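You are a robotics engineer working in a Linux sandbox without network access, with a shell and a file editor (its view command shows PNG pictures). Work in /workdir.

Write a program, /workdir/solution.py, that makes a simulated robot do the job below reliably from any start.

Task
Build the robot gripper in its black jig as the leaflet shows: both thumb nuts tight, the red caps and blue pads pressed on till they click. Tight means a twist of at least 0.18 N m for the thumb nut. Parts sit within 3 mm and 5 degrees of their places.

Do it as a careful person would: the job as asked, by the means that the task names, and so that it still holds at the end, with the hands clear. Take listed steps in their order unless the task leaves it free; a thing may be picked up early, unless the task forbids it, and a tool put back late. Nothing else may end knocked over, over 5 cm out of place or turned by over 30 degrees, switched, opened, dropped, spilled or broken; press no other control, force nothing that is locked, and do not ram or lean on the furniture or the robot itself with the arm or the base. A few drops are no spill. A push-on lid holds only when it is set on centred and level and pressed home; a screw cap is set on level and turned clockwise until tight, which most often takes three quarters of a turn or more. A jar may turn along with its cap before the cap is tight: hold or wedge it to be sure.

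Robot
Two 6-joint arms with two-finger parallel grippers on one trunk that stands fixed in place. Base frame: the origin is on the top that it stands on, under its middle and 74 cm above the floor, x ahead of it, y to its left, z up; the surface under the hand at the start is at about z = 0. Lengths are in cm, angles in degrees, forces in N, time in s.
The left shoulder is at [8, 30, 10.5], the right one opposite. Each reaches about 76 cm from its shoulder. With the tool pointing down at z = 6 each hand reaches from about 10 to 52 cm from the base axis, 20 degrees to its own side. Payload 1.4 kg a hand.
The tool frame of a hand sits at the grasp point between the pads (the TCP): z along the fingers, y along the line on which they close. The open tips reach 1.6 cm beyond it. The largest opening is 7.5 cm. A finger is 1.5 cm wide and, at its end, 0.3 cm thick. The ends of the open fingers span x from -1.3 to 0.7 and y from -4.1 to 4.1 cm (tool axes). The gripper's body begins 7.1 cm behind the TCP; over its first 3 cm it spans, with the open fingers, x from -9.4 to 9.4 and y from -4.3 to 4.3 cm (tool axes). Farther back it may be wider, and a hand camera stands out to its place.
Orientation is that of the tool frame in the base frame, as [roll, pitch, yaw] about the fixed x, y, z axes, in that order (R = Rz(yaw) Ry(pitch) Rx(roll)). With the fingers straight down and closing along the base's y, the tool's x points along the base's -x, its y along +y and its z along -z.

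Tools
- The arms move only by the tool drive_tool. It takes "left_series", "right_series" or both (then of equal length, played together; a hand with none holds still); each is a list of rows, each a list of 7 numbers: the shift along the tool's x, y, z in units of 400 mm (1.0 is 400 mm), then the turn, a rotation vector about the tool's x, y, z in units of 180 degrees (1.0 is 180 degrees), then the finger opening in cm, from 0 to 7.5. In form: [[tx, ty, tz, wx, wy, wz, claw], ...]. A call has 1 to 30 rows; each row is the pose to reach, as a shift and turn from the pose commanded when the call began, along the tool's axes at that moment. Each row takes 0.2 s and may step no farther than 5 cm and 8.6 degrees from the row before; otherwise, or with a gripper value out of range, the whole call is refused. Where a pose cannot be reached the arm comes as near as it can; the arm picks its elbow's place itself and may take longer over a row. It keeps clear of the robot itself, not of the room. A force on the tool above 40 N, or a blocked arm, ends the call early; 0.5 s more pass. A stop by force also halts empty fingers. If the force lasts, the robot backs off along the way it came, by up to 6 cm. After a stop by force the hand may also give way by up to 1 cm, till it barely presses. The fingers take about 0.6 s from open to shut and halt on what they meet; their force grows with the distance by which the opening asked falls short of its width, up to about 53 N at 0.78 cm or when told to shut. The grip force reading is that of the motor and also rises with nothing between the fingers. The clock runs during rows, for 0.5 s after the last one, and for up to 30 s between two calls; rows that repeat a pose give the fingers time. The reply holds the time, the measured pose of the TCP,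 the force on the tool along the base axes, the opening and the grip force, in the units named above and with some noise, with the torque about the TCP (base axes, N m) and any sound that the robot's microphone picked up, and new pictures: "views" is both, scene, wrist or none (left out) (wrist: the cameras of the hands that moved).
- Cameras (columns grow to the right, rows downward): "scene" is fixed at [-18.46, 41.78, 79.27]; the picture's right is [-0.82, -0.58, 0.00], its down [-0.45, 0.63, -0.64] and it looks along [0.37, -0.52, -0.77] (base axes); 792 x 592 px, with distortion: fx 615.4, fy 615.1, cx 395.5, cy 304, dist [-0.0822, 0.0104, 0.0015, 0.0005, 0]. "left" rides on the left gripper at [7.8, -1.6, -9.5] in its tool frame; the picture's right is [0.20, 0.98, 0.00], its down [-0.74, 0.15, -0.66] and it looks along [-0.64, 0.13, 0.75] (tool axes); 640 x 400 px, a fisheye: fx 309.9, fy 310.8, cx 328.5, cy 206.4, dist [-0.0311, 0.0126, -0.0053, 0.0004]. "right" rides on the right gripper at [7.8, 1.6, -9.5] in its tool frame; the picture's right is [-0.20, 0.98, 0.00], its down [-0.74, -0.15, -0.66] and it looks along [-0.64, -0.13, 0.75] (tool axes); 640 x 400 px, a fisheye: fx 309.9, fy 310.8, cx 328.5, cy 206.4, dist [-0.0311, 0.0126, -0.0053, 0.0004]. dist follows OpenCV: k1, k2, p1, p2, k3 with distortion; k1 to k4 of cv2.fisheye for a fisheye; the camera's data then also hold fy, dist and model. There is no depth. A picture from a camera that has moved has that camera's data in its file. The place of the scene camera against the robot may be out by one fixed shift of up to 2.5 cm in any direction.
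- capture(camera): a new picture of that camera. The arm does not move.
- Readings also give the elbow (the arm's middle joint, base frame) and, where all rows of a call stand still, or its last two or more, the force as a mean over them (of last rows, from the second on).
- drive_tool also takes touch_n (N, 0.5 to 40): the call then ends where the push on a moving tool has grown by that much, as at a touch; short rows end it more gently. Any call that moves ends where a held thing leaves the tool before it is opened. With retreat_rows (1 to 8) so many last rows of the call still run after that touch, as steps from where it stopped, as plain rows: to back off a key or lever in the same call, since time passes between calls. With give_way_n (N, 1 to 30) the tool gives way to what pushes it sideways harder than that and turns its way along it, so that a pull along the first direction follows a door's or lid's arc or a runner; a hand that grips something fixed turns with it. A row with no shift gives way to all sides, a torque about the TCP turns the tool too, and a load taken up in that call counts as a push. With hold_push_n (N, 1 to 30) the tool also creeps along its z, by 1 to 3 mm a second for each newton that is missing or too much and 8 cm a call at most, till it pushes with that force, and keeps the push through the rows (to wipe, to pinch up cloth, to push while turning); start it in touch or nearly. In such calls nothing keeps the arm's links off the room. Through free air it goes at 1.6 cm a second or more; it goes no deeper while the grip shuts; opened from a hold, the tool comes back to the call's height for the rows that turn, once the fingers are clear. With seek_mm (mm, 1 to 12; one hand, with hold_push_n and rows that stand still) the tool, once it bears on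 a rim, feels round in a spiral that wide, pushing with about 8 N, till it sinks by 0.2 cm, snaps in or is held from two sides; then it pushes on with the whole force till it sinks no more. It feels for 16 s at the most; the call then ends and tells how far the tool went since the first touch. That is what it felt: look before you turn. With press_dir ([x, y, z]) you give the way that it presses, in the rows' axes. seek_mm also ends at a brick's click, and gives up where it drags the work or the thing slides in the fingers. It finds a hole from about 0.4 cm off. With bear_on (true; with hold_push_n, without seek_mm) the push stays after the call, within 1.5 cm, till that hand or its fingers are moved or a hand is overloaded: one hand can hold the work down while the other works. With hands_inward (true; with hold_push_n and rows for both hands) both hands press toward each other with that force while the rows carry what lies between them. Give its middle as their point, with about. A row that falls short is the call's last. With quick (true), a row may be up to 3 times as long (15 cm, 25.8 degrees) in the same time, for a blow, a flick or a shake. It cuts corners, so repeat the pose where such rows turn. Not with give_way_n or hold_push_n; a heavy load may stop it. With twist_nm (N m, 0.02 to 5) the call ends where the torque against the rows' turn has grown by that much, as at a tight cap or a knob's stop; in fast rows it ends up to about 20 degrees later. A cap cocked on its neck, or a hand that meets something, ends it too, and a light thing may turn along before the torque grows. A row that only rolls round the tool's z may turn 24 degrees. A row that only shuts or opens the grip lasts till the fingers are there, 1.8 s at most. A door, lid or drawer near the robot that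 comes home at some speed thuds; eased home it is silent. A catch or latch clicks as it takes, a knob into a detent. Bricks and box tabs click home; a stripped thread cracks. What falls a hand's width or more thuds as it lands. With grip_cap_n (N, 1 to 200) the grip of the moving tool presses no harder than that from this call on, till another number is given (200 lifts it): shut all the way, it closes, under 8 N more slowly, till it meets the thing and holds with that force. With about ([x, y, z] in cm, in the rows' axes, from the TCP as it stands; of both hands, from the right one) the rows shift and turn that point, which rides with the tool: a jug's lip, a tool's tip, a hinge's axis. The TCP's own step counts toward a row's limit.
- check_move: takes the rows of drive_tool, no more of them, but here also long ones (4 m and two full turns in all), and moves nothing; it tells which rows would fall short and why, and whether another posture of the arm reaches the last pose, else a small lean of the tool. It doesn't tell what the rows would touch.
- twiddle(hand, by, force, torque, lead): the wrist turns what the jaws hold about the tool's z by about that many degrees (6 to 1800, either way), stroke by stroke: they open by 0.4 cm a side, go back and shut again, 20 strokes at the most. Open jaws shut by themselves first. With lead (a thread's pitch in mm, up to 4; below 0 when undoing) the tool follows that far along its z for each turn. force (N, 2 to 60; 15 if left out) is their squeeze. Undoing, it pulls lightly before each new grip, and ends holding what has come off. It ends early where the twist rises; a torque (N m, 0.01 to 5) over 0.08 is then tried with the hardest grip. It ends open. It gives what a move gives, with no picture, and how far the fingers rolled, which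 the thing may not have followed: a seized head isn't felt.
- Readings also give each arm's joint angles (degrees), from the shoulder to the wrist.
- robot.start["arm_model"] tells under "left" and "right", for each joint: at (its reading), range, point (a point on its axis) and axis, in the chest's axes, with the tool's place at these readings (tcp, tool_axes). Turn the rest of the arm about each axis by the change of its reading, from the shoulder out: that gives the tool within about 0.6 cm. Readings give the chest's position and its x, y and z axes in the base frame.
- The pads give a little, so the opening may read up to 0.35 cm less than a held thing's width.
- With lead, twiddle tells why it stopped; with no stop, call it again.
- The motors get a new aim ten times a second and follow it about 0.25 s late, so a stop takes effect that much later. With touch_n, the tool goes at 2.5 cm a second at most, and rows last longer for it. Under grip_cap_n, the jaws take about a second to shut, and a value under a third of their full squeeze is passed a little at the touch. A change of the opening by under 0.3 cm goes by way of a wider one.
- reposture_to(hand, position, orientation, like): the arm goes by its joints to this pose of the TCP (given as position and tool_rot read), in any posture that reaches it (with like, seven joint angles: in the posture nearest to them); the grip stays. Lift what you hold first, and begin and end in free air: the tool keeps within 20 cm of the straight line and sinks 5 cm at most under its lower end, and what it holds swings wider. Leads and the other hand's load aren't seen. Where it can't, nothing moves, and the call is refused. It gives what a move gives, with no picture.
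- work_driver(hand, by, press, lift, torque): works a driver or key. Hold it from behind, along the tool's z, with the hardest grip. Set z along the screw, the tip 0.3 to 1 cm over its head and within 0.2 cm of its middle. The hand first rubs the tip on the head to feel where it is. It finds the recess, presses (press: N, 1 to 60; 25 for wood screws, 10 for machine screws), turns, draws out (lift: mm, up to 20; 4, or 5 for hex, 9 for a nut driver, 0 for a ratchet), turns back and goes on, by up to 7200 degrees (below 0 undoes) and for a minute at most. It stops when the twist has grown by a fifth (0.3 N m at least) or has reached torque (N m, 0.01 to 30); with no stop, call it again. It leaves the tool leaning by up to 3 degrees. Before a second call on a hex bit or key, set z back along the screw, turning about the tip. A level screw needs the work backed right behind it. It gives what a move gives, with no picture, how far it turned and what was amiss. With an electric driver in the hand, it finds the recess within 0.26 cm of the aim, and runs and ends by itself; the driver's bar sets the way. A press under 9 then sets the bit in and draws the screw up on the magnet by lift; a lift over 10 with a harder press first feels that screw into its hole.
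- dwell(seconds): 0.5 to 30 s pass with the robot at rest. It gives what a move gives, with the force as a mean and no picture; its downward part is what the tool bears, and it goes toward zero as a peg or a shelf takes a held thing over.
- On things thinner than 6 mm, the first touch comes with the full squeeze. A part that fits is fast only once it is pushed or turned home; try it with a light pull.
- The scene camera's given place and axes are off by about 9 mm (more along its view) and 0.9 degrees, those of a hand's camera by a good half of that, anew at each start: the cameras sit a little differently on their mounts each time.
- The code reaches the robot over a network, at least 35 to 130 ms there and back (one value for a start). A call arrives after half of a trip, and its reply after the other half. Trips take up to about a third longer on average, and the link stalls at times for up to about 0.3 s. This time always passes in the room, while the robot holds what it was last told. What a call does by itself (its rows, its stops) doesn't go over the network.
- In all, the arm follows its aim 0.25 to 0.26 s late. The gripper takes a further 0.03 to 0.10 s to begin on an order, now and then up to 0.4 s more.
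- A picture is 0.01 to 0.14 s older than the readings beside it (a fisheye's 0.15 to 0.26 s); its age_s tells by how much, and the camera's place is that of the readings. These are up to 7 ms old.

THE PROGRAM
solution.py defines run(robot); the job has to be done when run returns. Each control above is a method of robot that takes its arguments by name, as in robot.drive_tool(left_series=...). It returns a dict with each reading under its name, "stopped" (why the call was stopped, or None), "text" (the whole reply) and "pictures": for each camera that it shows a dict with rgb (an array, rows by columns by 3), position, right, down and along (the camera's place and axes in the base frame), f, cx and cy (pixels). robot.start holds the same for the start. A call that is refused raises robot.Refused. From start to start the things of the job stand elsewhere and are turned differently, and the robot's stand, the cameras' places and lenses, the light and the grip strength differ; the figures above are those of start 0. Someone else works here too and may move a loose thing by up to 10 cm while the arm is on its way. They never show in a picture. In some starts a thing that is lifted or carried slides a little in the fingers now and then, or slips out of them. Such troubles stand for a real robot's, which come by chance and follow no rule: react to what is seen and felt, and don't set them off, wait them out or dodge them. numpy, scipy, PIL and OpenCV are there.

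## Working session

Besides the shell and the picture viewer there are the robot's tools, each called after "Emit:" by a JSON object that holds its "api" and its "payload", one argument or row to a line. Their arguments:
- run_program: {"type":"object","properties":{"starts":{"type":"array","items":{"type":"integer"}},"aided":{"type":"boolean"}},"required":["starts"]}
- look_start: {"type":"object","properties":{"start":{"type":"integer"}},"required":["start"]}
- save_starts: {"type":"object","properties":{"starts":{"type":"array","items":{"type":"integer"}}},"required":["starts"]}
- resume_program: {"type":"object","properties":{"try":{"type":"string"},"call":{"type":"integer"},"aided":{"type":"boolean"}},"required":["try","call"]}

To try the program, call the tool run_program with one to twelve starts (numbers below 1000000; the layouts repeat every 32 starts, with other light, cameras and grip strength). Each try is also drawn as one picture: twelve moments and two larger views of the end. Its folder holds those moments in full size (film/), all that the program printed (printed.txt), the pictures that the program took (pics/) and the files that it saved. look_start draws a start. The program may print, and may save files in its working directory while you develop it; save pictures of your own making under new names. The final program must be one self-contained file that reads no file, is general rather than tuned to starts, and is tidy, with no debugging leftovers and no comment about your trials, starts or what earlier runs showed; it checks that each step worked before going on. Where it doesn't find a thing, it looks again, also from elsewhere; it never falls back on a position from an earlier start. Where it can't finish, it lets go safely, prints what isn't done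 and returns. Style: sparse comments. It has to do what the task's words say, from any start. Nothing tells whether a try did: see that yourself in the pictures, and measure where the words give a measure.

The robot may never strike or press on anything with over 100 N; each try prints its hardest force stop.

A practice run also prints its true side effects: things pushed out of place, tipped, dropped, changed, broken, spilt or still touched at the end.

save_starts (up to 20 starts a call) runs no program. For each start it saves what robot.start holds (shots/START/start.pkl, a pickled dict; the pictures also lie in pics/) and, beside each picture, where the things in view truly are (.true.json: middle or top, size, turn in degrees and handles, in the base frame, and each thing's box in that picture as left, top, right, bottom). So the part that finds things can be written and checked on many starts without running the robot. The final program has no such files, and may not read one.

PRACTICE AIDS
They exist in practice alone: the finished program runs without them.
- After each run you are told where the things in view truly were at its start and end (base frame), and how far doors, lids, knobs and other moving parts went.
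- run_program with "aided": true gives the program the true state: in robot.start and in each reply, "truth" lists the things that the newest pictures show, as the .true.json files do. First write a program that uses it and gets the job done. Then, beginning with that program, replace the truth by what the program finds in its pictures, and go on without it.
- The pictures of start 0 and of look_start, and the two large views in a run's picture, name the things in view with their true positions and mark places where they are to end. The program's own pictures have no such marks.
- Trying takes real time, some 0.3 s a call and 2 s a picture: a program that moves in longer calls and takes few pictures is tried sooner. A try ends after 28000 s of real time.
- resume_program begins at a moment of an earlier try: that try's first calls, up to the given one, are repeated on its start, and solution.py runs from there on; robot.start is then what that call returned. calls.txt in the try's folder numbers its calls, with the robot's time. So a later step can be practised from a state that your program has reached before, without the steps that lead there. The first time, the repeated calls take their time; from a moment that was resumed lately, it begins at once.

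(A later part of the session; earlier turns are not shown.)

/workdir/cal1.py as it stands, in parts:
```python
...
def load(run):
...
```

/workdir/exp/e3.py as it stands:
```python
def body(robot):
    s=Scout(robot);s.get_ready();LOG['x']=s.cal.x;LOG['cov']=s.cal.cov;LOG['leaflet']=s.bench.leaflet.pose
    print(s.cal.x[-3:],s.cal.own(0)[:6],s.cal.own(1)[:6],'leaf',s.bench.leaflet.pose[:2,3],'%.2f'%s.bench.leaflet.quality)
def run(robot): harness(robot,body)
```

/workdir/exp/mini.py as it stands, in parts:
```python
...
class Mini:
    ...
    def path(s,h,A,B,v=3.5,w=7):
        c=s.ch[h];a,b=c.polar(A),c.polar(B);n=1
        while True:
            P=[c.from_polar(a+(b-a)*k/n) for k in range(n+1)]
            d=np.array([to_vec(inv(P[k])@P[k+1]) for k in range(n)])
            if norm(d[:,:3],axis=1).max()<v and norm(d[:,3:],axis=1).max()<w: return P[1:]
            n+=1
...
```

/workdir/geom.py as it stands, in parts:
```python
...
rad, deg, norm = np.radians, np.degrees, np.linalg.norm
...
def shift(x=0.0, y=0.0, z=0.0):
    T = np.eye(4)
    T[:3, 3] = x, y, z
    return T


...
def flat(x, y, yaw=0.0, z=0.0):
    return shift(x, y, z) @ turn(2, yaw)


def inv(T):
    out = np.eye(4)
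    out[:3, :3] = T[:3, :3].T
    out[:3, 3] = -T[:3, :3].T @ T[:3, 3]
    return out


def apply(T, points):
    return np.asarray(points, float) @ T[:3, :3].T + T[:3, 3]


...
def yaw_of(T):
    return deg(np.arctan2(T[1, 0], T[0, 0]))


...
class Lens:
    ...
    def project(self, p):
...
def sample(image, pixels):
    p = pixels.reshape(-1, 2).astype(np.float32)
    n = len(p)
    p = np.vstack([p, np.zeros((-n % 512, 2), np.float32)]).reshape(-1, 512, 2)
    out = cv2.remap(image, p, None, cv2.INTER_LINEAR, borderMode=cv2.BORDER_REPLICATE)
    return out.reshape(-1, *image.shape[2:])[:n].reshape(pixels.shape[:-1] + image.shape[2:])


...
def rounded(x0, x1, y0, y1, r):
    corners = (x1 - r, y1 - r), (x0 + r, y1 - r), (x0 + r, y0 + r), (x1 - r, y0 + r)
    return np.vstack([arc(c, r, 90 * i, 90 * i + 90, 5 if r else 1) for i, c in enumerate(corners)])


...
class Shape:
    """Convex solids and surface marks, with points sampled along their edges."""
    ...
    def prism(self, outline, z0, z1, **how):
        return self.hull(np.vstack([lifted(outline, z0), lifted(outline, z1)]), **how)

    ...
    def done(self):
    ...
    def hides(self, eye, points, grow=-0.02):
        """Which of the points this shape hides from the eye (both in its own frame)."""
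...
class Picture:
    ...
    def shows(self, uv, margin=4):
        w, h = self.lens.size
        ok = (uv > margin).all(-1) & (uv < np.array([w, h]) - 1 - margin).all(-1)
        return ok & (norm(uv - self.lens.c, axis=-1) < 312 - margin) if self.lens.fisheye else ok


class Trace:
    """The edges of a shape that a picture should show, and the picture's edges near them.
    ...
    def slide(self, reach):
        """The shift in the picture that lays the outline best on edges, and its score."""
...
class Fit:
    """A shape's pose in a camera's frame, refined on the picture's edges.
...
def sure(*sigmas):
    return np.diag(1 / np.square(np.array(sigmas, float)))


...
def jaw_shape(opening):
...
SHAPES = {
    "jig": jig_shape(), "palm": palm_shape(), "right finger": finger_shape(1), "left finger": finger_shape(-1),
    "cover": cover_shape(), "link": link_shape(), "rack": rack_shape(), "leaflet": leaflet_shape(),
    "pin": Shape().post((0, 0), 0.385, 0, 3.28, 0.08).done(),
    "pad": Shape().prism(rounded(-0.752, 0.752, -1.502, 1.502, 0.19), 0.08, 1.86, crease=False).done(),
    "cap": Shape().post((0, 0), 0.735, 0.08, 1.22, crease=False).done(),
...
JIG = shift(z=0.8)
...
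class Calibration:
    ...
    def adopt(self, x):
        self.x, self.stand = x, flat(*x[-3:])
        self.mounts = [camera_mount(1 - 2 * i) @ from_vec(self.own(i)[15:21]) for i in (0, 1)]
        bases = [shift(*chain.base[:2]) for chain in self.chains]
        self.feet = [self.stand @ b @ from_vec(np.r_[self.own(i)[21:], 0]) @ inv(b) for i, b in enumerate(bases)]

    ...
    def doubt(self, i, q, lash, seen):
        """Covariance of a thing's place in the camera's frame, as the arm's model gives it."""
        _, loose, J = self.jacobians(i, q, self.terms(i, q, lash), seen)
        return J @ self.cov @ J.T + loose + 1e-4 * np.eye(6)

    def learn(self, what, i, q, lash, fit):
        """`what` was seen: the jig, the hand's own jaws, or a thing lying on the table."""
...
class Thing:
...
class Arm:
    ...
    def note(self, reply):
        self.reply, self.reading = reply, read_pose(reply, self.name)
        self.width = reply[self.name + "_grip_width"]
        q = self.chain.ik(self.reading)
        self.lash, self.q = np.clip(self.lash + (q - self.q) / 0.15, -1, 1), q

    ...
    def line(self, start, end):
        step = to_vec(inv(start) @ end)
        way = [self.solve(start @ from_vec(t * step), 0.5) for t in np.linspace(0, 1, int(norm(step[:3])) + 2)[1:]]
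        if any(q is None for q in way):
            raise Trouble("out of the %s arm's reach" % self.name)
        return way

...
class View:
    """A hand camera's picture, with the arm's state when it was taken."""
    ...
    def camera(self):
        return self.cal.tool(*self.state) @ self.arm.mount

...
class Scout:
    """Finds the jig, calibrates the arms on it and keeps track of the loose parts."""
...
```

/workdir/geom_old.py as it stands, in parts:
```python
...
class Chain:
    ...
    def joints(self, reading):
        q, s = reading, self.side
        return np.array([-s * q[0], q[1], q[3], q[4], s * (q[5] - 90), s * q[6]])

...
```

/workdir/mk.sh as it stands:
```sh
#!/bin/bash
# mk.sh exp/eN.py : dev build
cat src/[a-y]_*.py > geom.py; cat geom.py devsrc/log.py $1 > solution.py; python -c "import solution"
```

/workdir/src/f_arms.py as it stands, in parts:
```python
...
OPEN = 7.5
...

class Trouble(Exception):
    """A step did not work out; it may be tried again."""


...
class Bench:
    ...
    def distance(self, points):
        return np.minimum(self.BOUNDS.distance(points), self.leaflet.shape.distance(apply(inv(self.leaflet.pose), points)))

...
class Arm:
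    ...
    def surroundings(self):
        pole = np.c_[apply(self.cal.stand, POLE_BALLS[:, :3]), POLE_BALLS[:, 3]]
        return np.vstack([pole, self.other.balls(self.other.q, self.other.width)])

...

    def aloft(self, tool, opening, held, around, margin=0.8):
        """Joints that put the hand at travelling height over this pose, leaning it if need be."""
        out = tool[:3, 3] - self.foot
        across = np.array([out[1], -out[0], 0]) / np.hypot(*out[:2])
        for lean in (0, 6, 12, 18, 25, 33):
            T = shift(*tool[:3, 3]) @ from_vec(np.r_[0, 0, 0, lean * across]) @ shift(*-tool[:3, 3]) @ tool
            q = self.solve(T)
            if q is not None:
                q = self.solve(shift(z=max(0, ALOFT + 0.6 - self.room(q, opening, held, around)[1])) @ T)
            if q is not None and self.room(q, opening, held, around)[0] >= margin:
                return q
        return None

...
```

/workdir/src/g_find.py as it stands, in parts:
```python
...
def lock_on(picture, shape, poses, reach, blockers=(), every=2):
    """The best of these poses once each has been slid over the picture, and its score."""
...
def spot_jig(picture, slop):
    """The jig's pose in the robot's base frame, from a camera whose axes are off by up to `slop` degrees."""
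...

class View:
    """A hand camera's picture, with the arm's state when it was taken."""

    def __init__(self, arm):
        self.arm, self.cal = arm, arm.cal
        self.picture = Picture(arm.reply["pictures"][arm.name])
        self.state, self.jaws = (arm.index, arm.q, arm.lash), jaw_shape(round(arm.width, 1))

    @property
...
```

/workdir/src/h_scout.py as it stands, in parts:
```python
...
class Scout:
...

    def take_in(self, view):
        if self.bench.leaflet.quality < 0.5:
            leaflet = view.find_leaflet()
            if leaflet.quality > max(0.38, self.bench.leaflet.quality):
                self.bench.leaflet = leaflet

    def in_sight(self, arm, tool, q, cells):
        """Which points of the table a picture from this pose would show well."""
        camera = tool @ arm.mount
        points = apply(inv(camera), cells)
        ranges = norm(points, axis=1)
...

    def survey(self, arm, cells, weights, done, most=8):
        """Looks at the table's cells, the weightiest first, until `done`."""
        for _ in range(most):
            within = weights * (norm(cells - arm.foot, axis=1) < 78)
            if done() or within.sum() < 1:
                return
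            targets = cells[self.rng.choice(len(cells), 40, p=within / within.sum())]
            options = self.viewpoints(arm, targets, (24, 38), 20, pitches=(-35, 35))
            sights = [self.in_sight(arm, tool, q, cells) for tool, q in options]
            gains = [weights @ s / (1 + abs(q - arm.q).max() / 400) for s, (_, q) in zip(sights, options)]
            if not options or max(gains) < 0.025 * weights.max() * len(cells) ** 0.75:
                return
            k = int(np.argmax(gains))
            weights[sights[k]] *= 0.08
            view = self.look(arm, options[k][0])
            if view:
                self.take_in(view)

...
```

View /workdir/runs/008_start10/film.png

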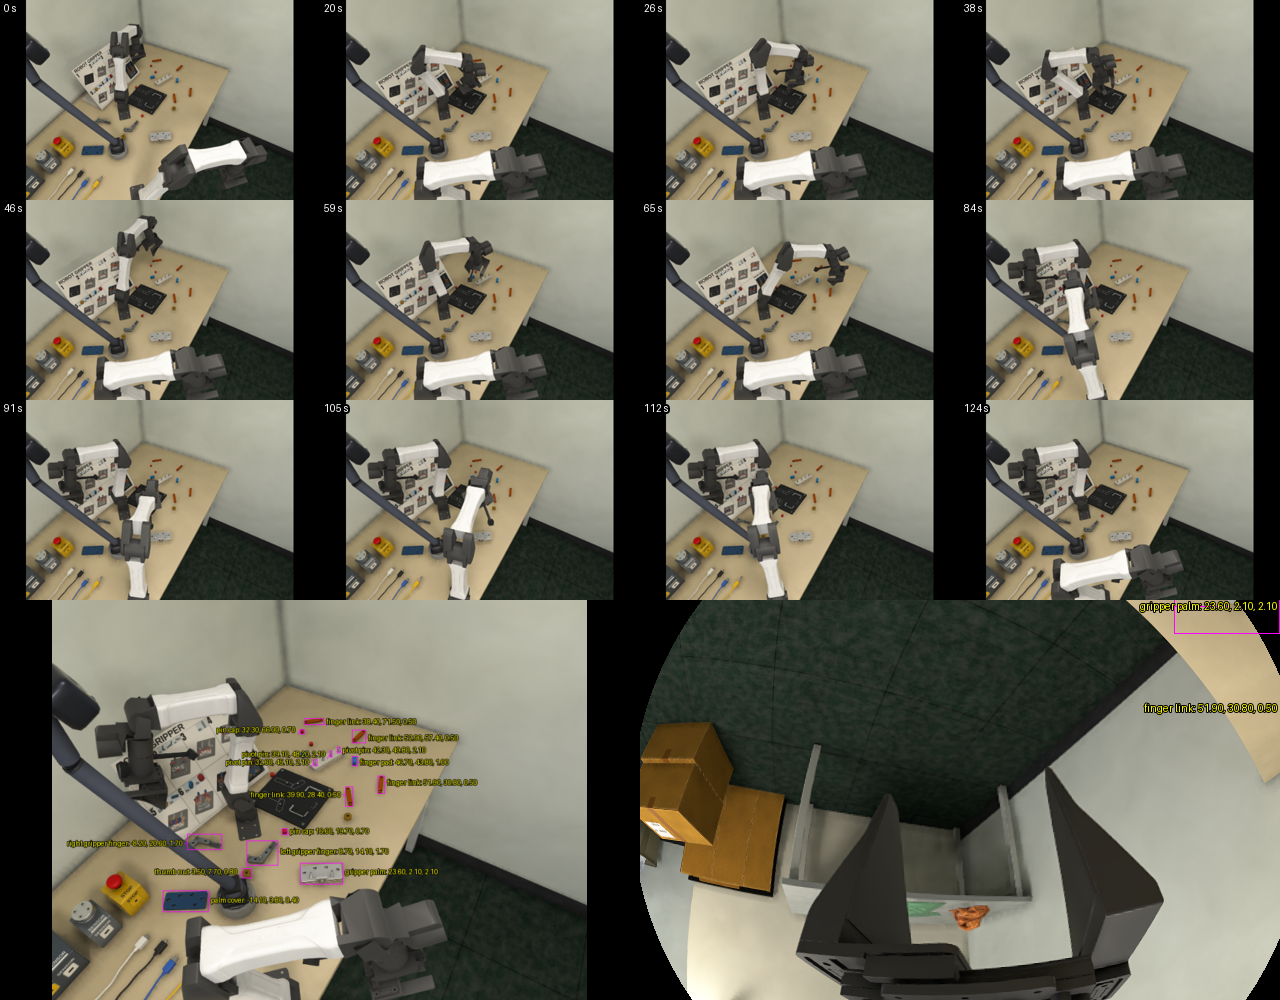

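```bash
cd /workdir; cat runs/008_start0/pics/004_right.json | head -c 700; echo; head -5 runs/008_start0/calls.txt | cut -c1-200; cat > rp.py <<'E'
from geom import *
import pickle,json,glob,os,time,sys
np.set_printoptions(precision=2,suppress=True,linewidth=200)
def loadpic(fn):
    d=json.load(open(fn[:-4]+'.json')); d['rgb']=cv2.imread(fn)[:,:,::-1].copy(); return d
class Run:
    def __init__(s,name):
        s.dir=name if os.path.isdir(name) else sorted(glob.glob(f'/workdir/runs/{name}'))[-1]
        s.log=pickle.load(open(s.dir+'/log.pkl','rb'))
        files=sorted((f for f in glob.glob(s.dir+'/pics/*.png') if not os.path.basename(f).startswith('000')),key=lambda f:int(os.path.basename(f).split('_')[0]))
        s.files={}
        tags=[]
        for n,name,kw,r,t in s.log['calls']:
            if name=='capture': tags.append((n,kw['camera']))
            elif kw.get('views')=='wrist': tags+= [(n,h) for h in ('left','right') if h+'_series' in kw]
        assert len(tags)==len(files),(len(tags),len(files))
        s.files=dict(zip(tags,files)); s.calls={c[0]:c for c in s.log['calls']}
    def pic(s,tag): return loadpic(s.files[tag])
    def scout(s):
        class R: pass
        r=R(); r.start=dict(s.log['calls'][0][3]); r.start['pictures']={c:loadpic(f'{s.dir}/pics/000_{c}.png') for c in ('scene','left','right')}
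        sc=Scout(r); sc.cal.adopt(s.log['x']); sc.cal.cov=s.log['cov']; sc.cal.prior=np.linalg.inv(sc.cal.cov); sc.cal.mean=sc.cal.x.copy(); return sc
    def view(s,sc,k):
        tag,state,width,x,held=s.log['views'][k]
        arm=sc.arms[state[0]]; rep=dict(s.calls[tag[0]][3]); rep['pictures']={tag[1]:s.pic(tag)}
        arm.note(rep); arm.other.note(rep); arm.lash=state[2]; arm.held=held and Thing(*held)
        v=View(arm); v.tag=tag; return v
def sheet(ims,cols,fn='v/a.png'):
    H=max(i.shape[0] for i in ims);W=max(i.shape[1] for i in ims)
    ims=[cv2.copyMakeBorder(np.ascontiguousarray(i),0,H-i.shape[0],0,W-i.shape[1],0) for i in ims]
    while len(ims)%cols: ims.append(np.zeros_like(ims[0]))
    cv2.imwrite(fn,np.vstack([np.hstack(ims[i:i+cols]) for i in range(0,len(ims),cols)])[:,:,::-1])
E
python - <<'E'
from rp import *
ims=[]
for name,ks in (('008_start0',(1,9,23)),('008_start3',(1,9,23)),('008_start10',(1,10,13)),('008_start16',(1,9,23))):
    R=Run(name); sc=R.scout()
    for k in ks:
        v=R.view(sc,k)
        xy=np.stack(np.meshgrid(np.arange(-50,50,.25),np.arange(30,-32,-.25)),-1); P=np.dstack([xy,0*xy[...,0]+.7])
        p=apply(inv(v.camera),P); uv=v.picture.lens.project(p); rng=norm(p,axis=-1)
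        ok=v.picture.shows(uv)&(rng<45)&(v.camera[2,3]>.4*rng)
        rgb=sample(v.picture.rgb,uv).astype(np.float32)
        L=np.log(rgb+8); ch=np.dstack([L[...,0]-L[...,1],L[...,2]-L[...,1]])
        lit=ok&(rgb[...,1]>0.5*np.percentile(rgb[...,1][ok],80))
        t=np.median(ch[lit],0); print(name,k,t,np.median(rgb[lit],0))
        d=ch-t
        ims+=[(rgb*ok[...,None]).astype(np.uint8),(np.clip(128+np.dstack([d[...,0],0*d[...,0],d[...,1]])*250,0,255)*ok[...,None]).astype(np.uint8)]
sheet(ims,4)
E
```

```text
{"position": [23.85, -10.73, 29.59], "right": [-0.0614, -0.9962, -0.0617], "down": [-0.9921, 0.0542, 0.1135], "along": [-0.1097, 0.0683, -0.9916], "f": 309.9, "cx": 328.5, "cy": 206.4, "fy": 310.8, "dist": [-0.0311, 0.0126, -0.0053, 0.0004], "model": "fisheye", "age_s": 0.189}
1 4.5 s drive_tool
2 5.9 s drive_tool
3 12.6 s drive_tool
4 17.6 s drive_tool
5 21.9 s drive_tool
008_start0 1 [ 0.07 -0.2 ] [132. 122. 100.]
008_start0 9 [ 0.07 -0.19] [150. 139. 115.]
008_start0 23 [ 0.07 -0.23] [128. 119.  93.]
008_start3 1 [ 0.08 -0.29] [160. 149. 110.]
008_start3 9 [ 0.08 -0.3 ] [158. 145. 106.]
008_start3 23 [ 0.12 -0.33] [154. 136.  96.]
008_start10 1 [ 0.05 -0.22] [205. 195. 154.]
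008_start10 10 [ 0.05 -0.22] [211. 200. 158.]
008_start10 13 [ 0.04 -0.21] [248. 237. 189.]
008_start16 1 [ 0.09 -0.29] [151. 139. 102.]
008_start16 9 [ 0.09 -0.3 ] [144. 132.  96.]
008_start16 23 [ 0.07 -0.27] [136. 127.  95.]
```

View /workdir/v/a.png

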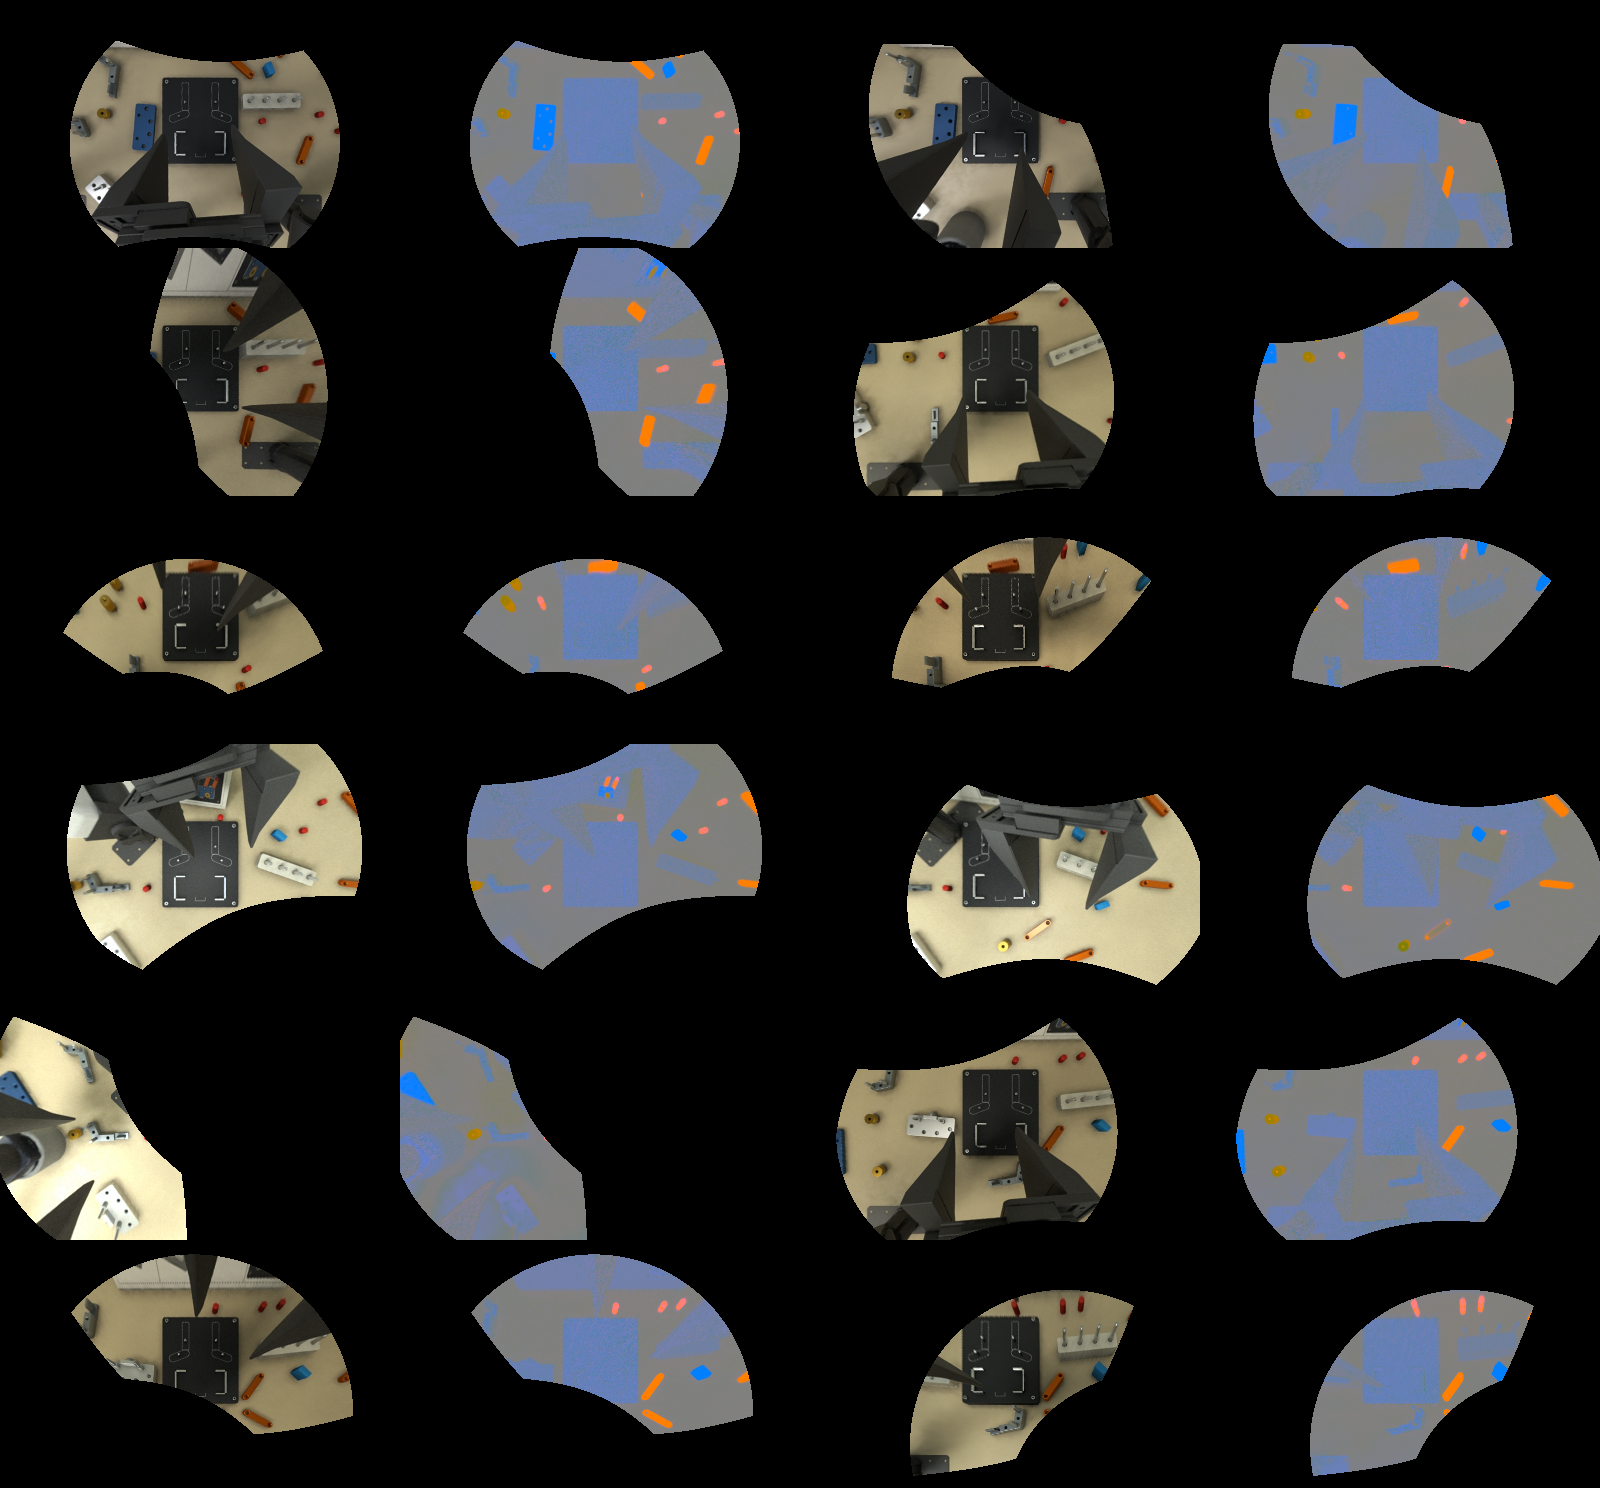

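```bash
cd /workdir; python - <<'E'
from rp import *
import matplotlib
E
python - <<'E'
from rp import *
pts=[]
for name in ('008_start0','008_start3','008_start10','008_start16'):
    R=Run(name); sc=R.scout()
    for k in range(len(R.log['views'])):
        v=R.view(sc,k)
        xy=np.stack(np.meshgrid(np.arange(-48,48,.25),np.arange(16,-30,-.25)),-1); P=np.dstack([xy,0*xy[...,0]+.7])
        p=apply(inv(v.camera),P); uv=v.picture.lens.project(p); rng=norm(p,axis=-1)
        ok=v.picture.shows(uv)&(rng<45)&(v.camera[2,3]>.4*rng)
        if ok.sum()<3000: continue
        rgb=cv2.GaussianBlur(sample(v.picture.rgb,uv).astype(np.float32),(0,0),.8)
        L=np.log(rgb+8); ch=np.dstack([L[...,0]-L[...,1],L[...,2]-L[...,1],L.max(2)])
        lit=ok&(rgb[...,1]>0.5*np.percentile(rgb[...,1][ok],80))
        d=ch-np.median(ch[lit],0)
        lab,n=ndimage.label(cv2.erode(((norm(d[...,:2],axis=2)>.36)&ok).astype(np.uint8),np.ones((2,2))))
        for i in range(1,n+1):
            m=lab==i
            if 12<m.sum()<1500: pts.append([*np.median(d[m],0),m.sum()/16,*rgb[m].mean(0)])
im=np.full((700,800,3),255,np.uint8)
for a in np.arange(-2,2.1,.5):
    cv2.line(im,(int(400+a*200),0),(int(400+a*200),700),(200,200,200));cv2.line(im,(0,int(350-a*200)),(800,int(350-a*200)),(200,200,200))
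for a,b,l,ar,*c in pts: cv2.circle(im,(int(400+a*200),int(350-b*200)),int(1+ar**.5),tuple(float(x) for x in np.array(c)/max(c)*220),1)
sheet([im],1)
E
```

```text
Traceback (most recent call last):
  File "<stdin>", line 2, in <module>
ModuleNotFoundError: No module named 'matplotlib'
```

View /workdir/v/a.png

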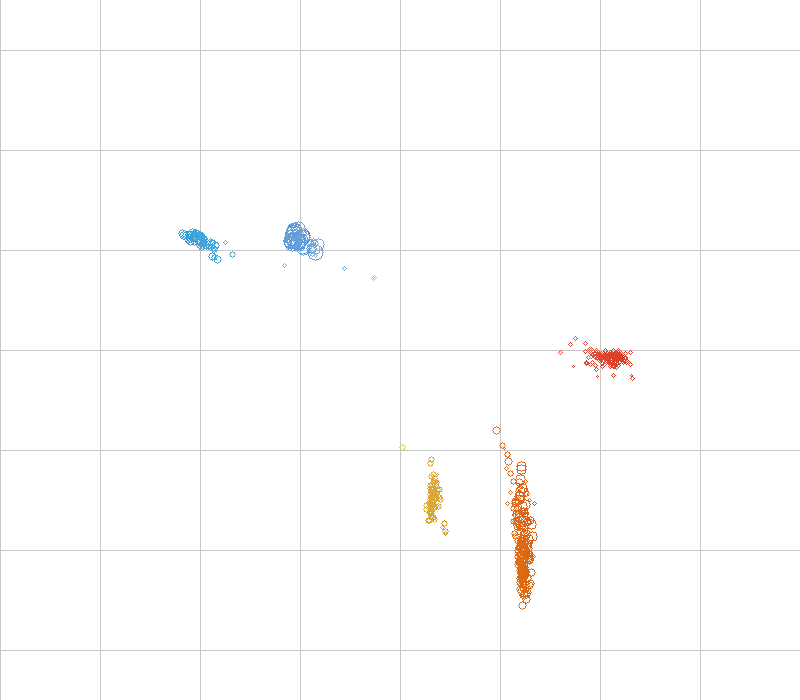

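```bash
cd /workdir; python - <<'E'
s=open('src/g_find.py').read()
head=s[:s.index('class View:')]
view='''# A part's colour against the table's, as log(red / green) and log(blue / green).
TINTS = {"table": (0, 0), "grey": (-0.05, 0.19), "cap": (1.0, -0.04), "link": (0.6, -0.9), "nut": (0.17, -0.65),
         "pad": (-0.95, 0.55), "cover": (-0.48, 0.53)}
# Each kind's tint, its area from above and the turn after which it looks the same.
LOOKS = {"palm": ("grey", 62, 360), "left finger": ("grey", 18, 360), "right finger": ("grey", 18, 360),
         "rack": ("grey", 52, 180), "cover": ("cover", 56, 360), "link": ("link", 11.5, 180),
         "pad": ("pad", 4.5, 180), "nut": ("nut", 5, 0), "cap": ("cap", 1.8, 0)}
CELL = 0.25


def on_table(pose):
    return flat(*pose[:2, 3], yaw_of(pose))


def find_leaflet(picture, camera, blockers=()):
    """The leaflet's best-fitting place behind the jig."""
    shape, back, best = SHAPES["leaflet"], inv(camera), Thing("leaflet", np.eye(4))
    steps = np.stack(np.meshgrid(np.arange(-5, 5, 0.35), np.arange(-4, 4, 0.35), [0.0]), -1).reshape(-1, 1, 3)
    for x in (-16, -6, 4):
        for yaw in np.arange(-6, 7, 1.5):
            pose = flat(x, 19, yaw)
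            trace = Trace(picture, shape, back @ pose, blockers, 3)
            if trace.weight.sum() < 0.3 * trace.whole:
                break
            scores = trace.scores(picture.lens.project(apply(back, apply(pose, trace.p) + steps)))
            if scores.max() > best.quality:
                best = Thing("leaflet", shift(*steps[scores.argmax(), 0]) @ pose, scores.max())
    return best


class View:
    """A hand camera's picture, with the arm's state when it was taken."""

    def __init__(self, arm):
        self.arm, self.cal, self.bench = arm, arm.cal, arm.bench
        self.picture = Picture(arm.reply["pictures"][arm.name])
        self.state, self.jaws = (arm.index, arm.q, arm.lash), jaw_shape(round(arm.width, 1))

    @property
    def camera(self):
        return self.cal.tool(*self.state) @ self.arm.mount

    def blockers(self, things=(), margin=0.12):
        back, held = inv(self.camera), self.arm.held
        found = [(self.jaws, inv(self.arm.mount), 0.15)] + [(t.shape, back @ t.pose, margin) for t in things]
        return found + ([(held.shape, inv(self.arm.mount) @ held.pose, 0.2)] if held else [])

    def prior(self, seen, *sigmas):
        return np.linalg.inv(self.cal.doubt(*self.state, seen) + np.diag(np.square(sigmas)))

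    def learn_jaws(self):
        pose = inv(self.arm.mount)
        tries = [pose @ flat(0, 0, a) @ shift(-0.64 * d, 0, 0.75 * d) for a in (-2, 0, 2) for d in (-1, -0.5, 0, 0.5, 1)]
        start = lock_on(self.picture, self.jaws, tries, 45)[1]
        fit = Fit(self.picture, self.jaws, start, sure(0.6, 0.6, 0.6, 2, 2, 2), reaches=(12, 6, 3, 2), mean=pose)
        if fit.support > 0.6:
            self.cal.learn("jaws", *self.state, fit)
        return fit.support > 0.6

    def learn_jig(self):
        shape, pose = SHAPES["jig"], inv(self.camera) @ JIG
        blockers, start = self.blockers(self.bench.built, 0.3), pose
        spread = np.sqrt(np.diag(self.cal.doubt(*self.state, pose)))
        if spread[:2].max() > 0.2:
            yaws, lifts = np.arange(-int(spread[5]), int(spread[5]) + 1) * 2.5, np.arange(-int(spread[2] * 2), int(spread[2] * 2) + 1)
            start = lock_on(self.picture, shape, [pose @ flat(0, 0, a, z) for a in yaws for z in lifts], 60, blockers, 3)[1]
        reaches = (12, 8, 5, 3) if spread[:2].max() > 0.2 else (6, 3)
        fit = Fit(self.picture, shape, start, self.prior(pose, *[0.1] * 6) / 4, blockers, reaches, pose)
        if fit.support < 0.68 or fit.seen < 90:
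            return None
        self.cal.learn("jig", *self.state, fit)
        return fit

    def table_map(self):
        """The table from above: each cell's place, and its tint's number or -1 where it is not seen."""
        (x0, y0), (x1, y1) = self.bench.FREE
        cells = np.stack(np.meshgrid(np.arange(x0, x1, CELL), np.arange(y0, y1, CELL), [0.7]), -1)[:, :, 0]
        coarse = cells[2::4, 2::4]
        shown = self.arm.sees(self.state[1], coarse.reshape(-1, 3), self.picture).reshape(coarse.shape[:2])
        shown = np.kron(shown, np.ones((4, 4), bool))
        tints = np.full(shown.shape, -1)
        if shown.sum() > 1000:
            rgb = sample(cv2.GaussianBlur(self.picture.rgb, (0, 0), 1.0), self.picture.lens.project(apply(inv(self.camera), cells[shown])))
            logs = np.log(rgb + np.float32(8))
            chroma = logs[:, ::2] - logs[:, 1:2]
            chroma -= np.median(chroma[(logs[:, 1] > np.percentile(logs[:, 1], 80) - 0.7) & (chroma[:, 1] < np.percentile(chroma[:, 1], 70))], 0)
            tints[shown] = cdist(chroma * (1, 0.7), np.array(list(TINTS.values())) * (1, 0.7)).argmin(1)
        return cells, tints

    def fit_loose(self, kind, pose, others=(), reaches=(5, 3, 2)):
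        """A part refined from about this pose on the table, or None."""
        shape, seen = SHAPES[kind], inv(self.camera) @ pose
        prior = self.prior(seen, 1, 1, 0.03, 0.2, 0.2, 12 if LOOKS[kind][2] else 0.1)
        fit = Fit(self.picture, shape, seen, prior, self.blockers(others), reaches)
        if fit.support < 0.55 or fit.seen < 0.35 * fit.trace.whole:
            return None
        share = min(1.0, fit.seen / Trace(self.picture, shape, fit.pose).weight.sum(), 1.6 * fit.seen / fit.trace.whole)
        thing = Thing(kind, on_table(self.camera @ fit.pose), fit.support * share ** 0.5 - norm(fit.pose[:3, 3]) / 200)
        thing.fit = fit
        return thing

    def search(self, kind, spot, axis=None):
        """The best fit of this kind of part near a spot on the table, at any turn or along an axis."""
        shape, back, period = SHAPES[kind], inv(self.camera), LOOKS[kind][2]
        yaws = np.arange(0, period or 1, 8.0 if shape.radius > 3 else 15.0)
        if axis is not None:
            yaws = [a + axis + b for a in range(0, period, 180) for b in np.arange(-16, 17, 4)]
        reach = int(np.clip((0.5 + shape.radius / 3) * self.picture.lens.f[0] / norm(apply(back, spot)), 5, 45))
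        blockers, tries = self.blockers(), []
        for yaw in yaws:
            pose = flat(*spot[:2], yaw) @ shift(*-shape.points[:, :2].mean(0))
            trace = Trace(self.picture, shape, back @ pose, blockers, 2 if shape.radius > 3 else 1)
            if trace.weight.sum() > 0.25 * trace.whole:
                step, score = trace.slide(reach)
                centre = apply(pose, shape.centre)
                ray = self.camera[:3, :3] @ self.picture.lens.rays(self.picture.lens.project(apply(back, centre)) + step)
                moved = self.camera[:3, 3] + ray * (centre[2] - self.camera[2, 3]) / ray[2]
                tries.append((score, shift(*moved - centre) @ pose))
        fits = [self.fit_loose(kind, pose) for _, pose in sorted(tries, key=lambda t: -t[0])[:4]]
        return max(filter(None, fits), key=lambda t: t.quality, default=None)

    def blobs(self, cells, tints):
        """Patches that are not table: the kinds each may be, its middle, and its axis if it has one."""
        for number, tint in list(enumerate(TINTS))[1:]:
            size = 4 if tint in ("grey", "cover") else 3
            mask = cv2.morphologyEx(np.uint8(tints == number), cv2.MORPH_OPEN, np.ones((size, size)))
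            labels, count = ndimage.label(cv2.dilate(mask, np.ones((3, 3))))
            for label in range(1, count + 1):
                points = cells[(labels == label) & (mask > 0)]
                kinds = [kind for kind, (t, area, _) in LOOKS.items() if t == tint and 0.35 < len(points) * CELL ** 2 / area < 2 + 3 / area ** 0.5]
                if kinds:
                    sizes, axes = np.linalg.eigh(np.cov(points[:, :2].T))
                    yield kinds, points.mean(0), deg(np.arctan2(axes[1, 1], axes[0, 1])) if sizes[1] > 3.5 * sizes[0] else None

    def find_parts(self):
        """Brings the list of loose parts up to date with this picture."""
        cells, tints = self.table_map()
        loose = self.bench.loose
        for thing in list(loose):
            under = tints[norm(cells[..., :2] - apply(thing.pose, thing.shape.points.mean(0))[:2], axis=-1) < 1.6]
            if thing.kind in LOOKS and (under == 0).all():
                loose.remove(thing)
        for kinds, spot, axis in self.blobs(cells, tints):
            known = [t for t in loose if t.kind in LOOKS and LOOKS[t.kind][0] == LOOKS[kinds[0]][0]
                     and t.shape.distance(apply(inv(t.pose), [spot]))[0] < 1.2]
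            hope = 0.75 - norm(spot - self.camera[:3, 3]) / 200
            if any(t.quality > hope and self.fit_loose(t.kind, t.pose) for t in known):
                continue
            found = [self.search(kind, spot, {"link": axis and axis + 90, "rack": axis, "cover": axis}.get(kind)) for kind in kinds]
            best = max(filter(None, found), key=lambda t: t.quality, default=None)
            if best and not any(t.quality > best.quality and self.fit_loose(t.kind, t.pose) for t in known):
                loose[:] = [t for t in loose if t not in known] + [best]
'''
open('src/g_find.py','w').write(head+view)

s=open('src/f_arms.py').read()
s=s.replace('''    def aloft(self, tool''','''    def sees(self, q, points, picture):
        """Which points of the bare table the hand's camera would show well from these joints."""
        tool = self.cal.tool(self.index, q, self.lash)
        camera = tool @ self.mount
        eye, seen = camera[:3, 3], apply(inv(camera), points)
        ranges = norm(seen, axis=1)
        i = np.flatnonzero(picture.shows(picture.lens.project(seen), 8) & (ranges < 44) & (eye[2] > 0.4 * ranges))
        blockers = [(jaw_shape(round(self.width, 1)), tool, 0.3)] + [(FOOT_PLATE, self.cal.stand @ shift(6, y), 0.3) for y in (30, -30)]
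        blockers += [(t.shape, t.pose, 0.5) for t in (self.bench.leaflet, self.bench.jig, *self.bench.built)]
        blockers += [(self.held.shape, tool @ self.held.pose, 0.3)] if self.held else []
        for shape, pose, margin in blockers:
            i = i[~shape.hides(apply(inv(pose), eye), apply(inv(pose), points[i]), margin)]
        balls = np.vstack([self.surroundings(), self.balls(q, OPEN)[:7]])
        rays, centres = (points[i] - eye) / ranges[i, None], balls[:, :3] - eye
        ahead = rays @ centres.T
        along = np.clip(ahead, 0, ranges[i, None])
        i = i[((centres ** 2).sum(1) - 2 * along * ahead + along ** 2 > balls[:, 3] ** 2).all(1)]
        return np.isin(np.arange(len(points)), i)

    def aloft(self, tool''')
s=s.replace('''

class Trouble(''','''FOOT_PLATE = Shape().prism(rounded(-3.6, 3.6, -10, 10, 0), 0, 0.6, drawn=False).done()


class Trouble(''').replace("))])\n\nFOOT","))])\nFOOT")
open('src/f_arms.py','w').write(s)

s=open('src/h_scout.py').read()
a=s.index('    def take_in'); b=s.index('    def survey')
s=s[:a]+'''    def take_in(self, view):
        if self.bench.leaflet.quality < 0.5:
            self.note_leaflet(find_leaflet(view.picture, view.camera, view.blockers()))
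        view.find_parts()

    def note_leaflet(self, leaflet):
        if leaflet.quality > max(0.38, self.bench.leaflet.quality):
            self.bench.leaflet = leaflet

'''+s[b:]
s=s.replace("self.in_sight(arm, tool, q, cells) for tool, q in options","arm.sees(q, cells, self.lens_picture) for _, q in options")
open('src/h_scout.py','w').write(s)
E
grep -n "FOOT_PLATE" -B2 -A2 src/f_arms.py | head -12; ./mk.sh exp/e3.py
cat > t_det.py <<'E'
from rp import *
ims=[]
for name in sys.argv[1:]:
    R=Run(name); sc=R.scout(); t0=time.time()
    P=Picture(sc.robot.start['pictures']['scene']); q,pose=spot_jig(P,0)
    if q>.42:
        l=find_leaflet(P,JIG@inv(pose)@P.given); print('scene leaflet',l.pose[:2,3],'%.2f'%l.quality,R.log['leaflet'][:2,3])
    for k in range(len(R.log['views'])):
        v=R.view(sc,k); sc.take_in(v)
    print(name,'%.1fs'%(time.time()-t0),'leaflet',sc.bench.leaflet.pose[:2,3],'%.2f'%sc.bench.leaflet.quality)
    print('; '.join('%s %.1f %.1f %.0f q%.2f'%(t.kind,*t.pose[:2,3],yaw_of(t.pose),t.quality) for t in sorted(sc.bench.loose,key=lambda t:t.kind)))
E
python t_det.py 008_start0 008_start3 008_start10 008_start16
```

```text
16-                      (-2.2, 0.5, -2.2, 1.0), (-0.4, 0.7, -3, 1.2), (-0.4, 0.2, -0.6, 0.9), (0, 0.1, 0.8, 0.65)])
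17-POLE_BALLS = np.array([(0, 0, 2, 5.3), (0, 0, 7, 4.3), *((-z / 3, 0, 7 + z, 3) for z in range(4, 60, 4))])
18:FOOT_PLATE = Shape().prism(rounded(-3.6, 3.6, -10, 10, 0), 0, 0.6, drawn=False).done()
19-
20-
--
128-        ranges = norm(seen, axis=1)
129-        i = np.flatnonzero(picture.shows(picture.lens.project(seen), 8) & (ranges < 44) & (eye[2] > 0.4 * ranges))
130:        blockers = [(jaw_shape(round(self.width, 1)), tool, 0.3)] + [(FOOT_PLATE, self.cal.stand @ shift(6, y), 0.3) for y in (30, -30)]
131-        blockers += [(t.shape, t.pose, 0.5) for t in (self.bench.leaflet, self.bench.jig, *self.bench.built)]
132-        blockers += [(self.held.shape, tool @ self.held.pose, 0.3)] if self.held else []
scene leaflet [-3.65 18.85] 0.65 [-3.75 18.6 ]
008_start0 19.7s leaflet [-4.   18.85] 0.69
cap 31.8 12.1 0 q0.71; cap 15.5 -0.1 -0 q0.67; cap 34.9 -2.7 0 q0.64; cap 29.8 1.5 0 q0.72; cover -14.0 -1.8 -94 q0.69; left finger -29.9 -0.2 93 q0.59; link 10.3 13.5 -131 q0.70; link 11.7 -15.7 166 q0.69; link 21.4 19.9 159 q0.59; link 26.2 -7.4 159 q0.71; nut -23.9 1.6 0 q0.62; nut -34.4 -14.3 -0 q0.64; pad 16.9 12.4 21 q0.72; pad 42.1 -4.2 35 q0.71; palm -22.5 -19.2 134 q0.58; rack 8.6 17.9 178 q0.40; rack 17.3 4.7 -179 q0.62; right finger -21.2 13.5 172 q0.56
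scene leaflet [-6.45 19.9 ] 0.73 [-6.2 20. ]
008_start3 14.6s leaflet [-6.45 20.25] 0.61
cap -14.6 3.3 -0 q0.72; cap 11.4 -13.2 0 q0.67; cap 27.9 -13.1 0 q0.65; cap 15.8 16.6 0 q0.70; cover -37.2 3.6 4 q0.69; left finger -37.4 9.5 -79 q0.60; link 0.7 12.9 -79 q0.64; link 10.8 -20.2 -165 q0.65; link 22.4 -21.1 -154 q0.66; link 35.3 -1.6 163 q0.66; nut -21.1 8.1 -0 q0.68; nut -22.7 2.7 -0 q0.60; pad 20.3 18.4 14 q0.68; pad 35.9 9.1 161 q0.64; palm -36.4 -11.0 119 q0.59; rack 18.6 4.5 -159 q0.65; right finger -16.3 -17.5 2 q0.59
scene leaflet [-1.2  19.55] 0.55 [-1.  17.5]
008_start10 17.8s leaflet [-14.35  17.8 ] 0.51
cap 5.0 11.7 0 q0.71; cap 30.6 15.5 -0 q0.68; cap -13.4 -6.0 -0 q0.68; cap 25.8 8.5 0 q0.66; cover -46.5 4.4 -57 q0.64; left finger -25.7 -6.3 -87 q0.60; link 39.2 -5.0 -96 q0.62; link 38.8 15.2 -137 q0.64; link 9.3 -16.4 -55 q0.68; link 19.5 -23.3 -70 q0.73; nut 1.0 -20.5 0 q0.63; nut -31.1 -5.3 0 q0.66; pad 19.4 7.2 52 q0.68; pad 25.2 -10.3 110 q0.64; palm -20.5 -23.2 -54 q0.60; rack 21.0 -1.2 161 q0.61; right finger -29.5 15.1 -166 q0.55
008_start16 18.9s leaflet [ 0.4  18.85] 0.67
cap 3.7 13.0 -0 q0.67; cap 15.5 13.5 -0 q0.64; cap 20.1 14.1 -0 q0.62; cap 28.0 23.4 0 q0.67; cover -42.2 -10.0 92 q0.68; left finger -27.8 6.7 -9 q0.58; link 13.1 -6.6 144 q0.67; link 14.3 -14.5 -119 q0.68; link 38.5 -2.7 -52 q0.69; link 36.2 11.8 -83 q0.72; nut -32.1 -1.9 -0 q0.66; nut -30.2 -14.5 0 q0.63; pad 36.7 19.0 41 q0.67; pad 24.6 -3.3 46 q0.74; palm -17.2 -3.6 175 q0.63; rack 21.4 3.0 -174 q0.61; right finger 4.6 -16.4 102 q0.67
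```

```bash
cd /workdir; python - <<'E'
from rp import *
R=Run('008_start10'); sc=R.scout()
P=Picture(sc.robot.start['pictures']['scene']); q,pose=spot_jig(P,0); cam=JIG@inv(pose)@P.given
im=cv2.resize(P.rgb,None,fx=1.5,fy=1.5)
for pose,c in ((find_leaflet(P,cam).pose,(255,0,0)),(flat(-14.35,17.8),(0,255,0))):
    t=Trace(P,SHAPES['leaflet'],inv(cam)@pose); print(t.scores(t.uv))
    for u,v in t.uv: cv2.circle(im,(int(u*1.5),int(v*1.5)),1,c,-1)
sheet([im[:600,:800]],1)
E
```

```text
0.537501457761048
0.16308268880537302
```

View /workdir/v/a.png

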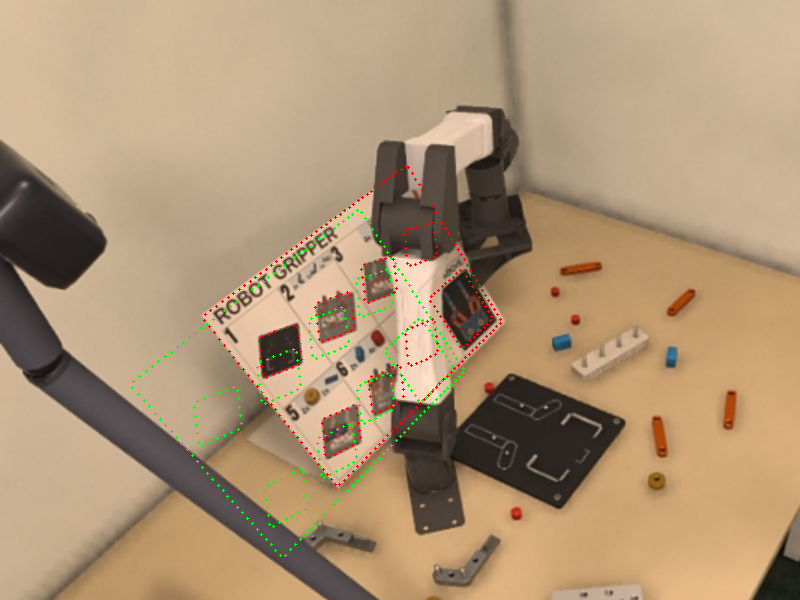

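```bash
cd /workdir; grep -n -i "dith" -A14 exp/e1.py exp/e2.py | head -70; python - <<'E'
import pickle
L=pickle.load(open('/workdir/runs/008_start0/log.pkl','rb'))
print(L['calls'][5][3]['text']); print(L['calls'][5][3].keys())
E
```

```text
exp/e1.py:28:            m.play(h,rows,pic=k%2==0,tag='dither')
exp/e1.py-29-        m.go(h,tool_pose([30,sg*20,11],az))
exp/e1.py-30-        m.go(h,tool_pose([22,sg*48,11],sg*40,-5))
exp/e1.py-31-        for g in [7.5,5,3,1.5,0]:
exp/e1.py-32-            m.go(h,m.cmd[h],g=g,hold=4);m.go(h,m.cmd[h],pic=True,tag='grip')
exp/e1.py-33-        m.go(h,m.cmd[h],g=7.5,hold=4)
exp/e1.py-34-    m.save()
time: 25.2
left_position: [24.01, 39.06, 21.57]
left_tool_rot: [180.0, 20.0, -153.1]
left_contact_force: [0.8, 0.0, 1.2]
left_mean force: [0.71, 0.24, 0.43]
left_torque: [-0.01, -0.01, -0.01]
left_grip_width: 7.49
left_finger_force: 0.1
left_joint angles: [-26.7, -19.8, 0.0, 99.5, 80.4, 90.0, 0.2]
left_elbow: [-0.19, 26.91, 35.3]
right_position: [30.74, -6.59, 13.32]
right_tool_rot: [171.9, -18.6, 109.3]
right_contact_force: [0.2, -0.2, 0.2]
right_mean force: [-0.29, 0.42, -0.43]
right_torque: [-0.03, 0.03, 0.07]
right_grip_width: 7.49
right_finger_force: 0.1
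right_joint angles: [28.2, 1.0, 0.0, 107.6, 60.0, 73.1, 102.0]
right_elbow: [8.2, -28.8, 36.9]
right joints allow a turn about the tool's z of: [10.0, -230.0]
chest position: [-0.01, -0.0, 10.5]
chest axes: [[1.0, 0.0, 0.0], [0.0, 1.0, 0.0], [0.0, 0.0, 1.0]]
dict_keys(['stopped', 'text', 'time', 'left_position', 'left_tool_rot', 'left_contact_force', 'left_mean force', 'left_torque', 'left_grip_width', 'left_finger_force', 'left_joint angles', 'left_elbow', 'right_position', 'right_tool_rot', 'right_contact_force', 'right_mean force', 'right_torque', 'right_grip_width', 'right_finger_force', 'right_joint angles', 'right_elbow', "right joints allow a turn about the tool's z of", 'chest position', 'chest axes'])
```

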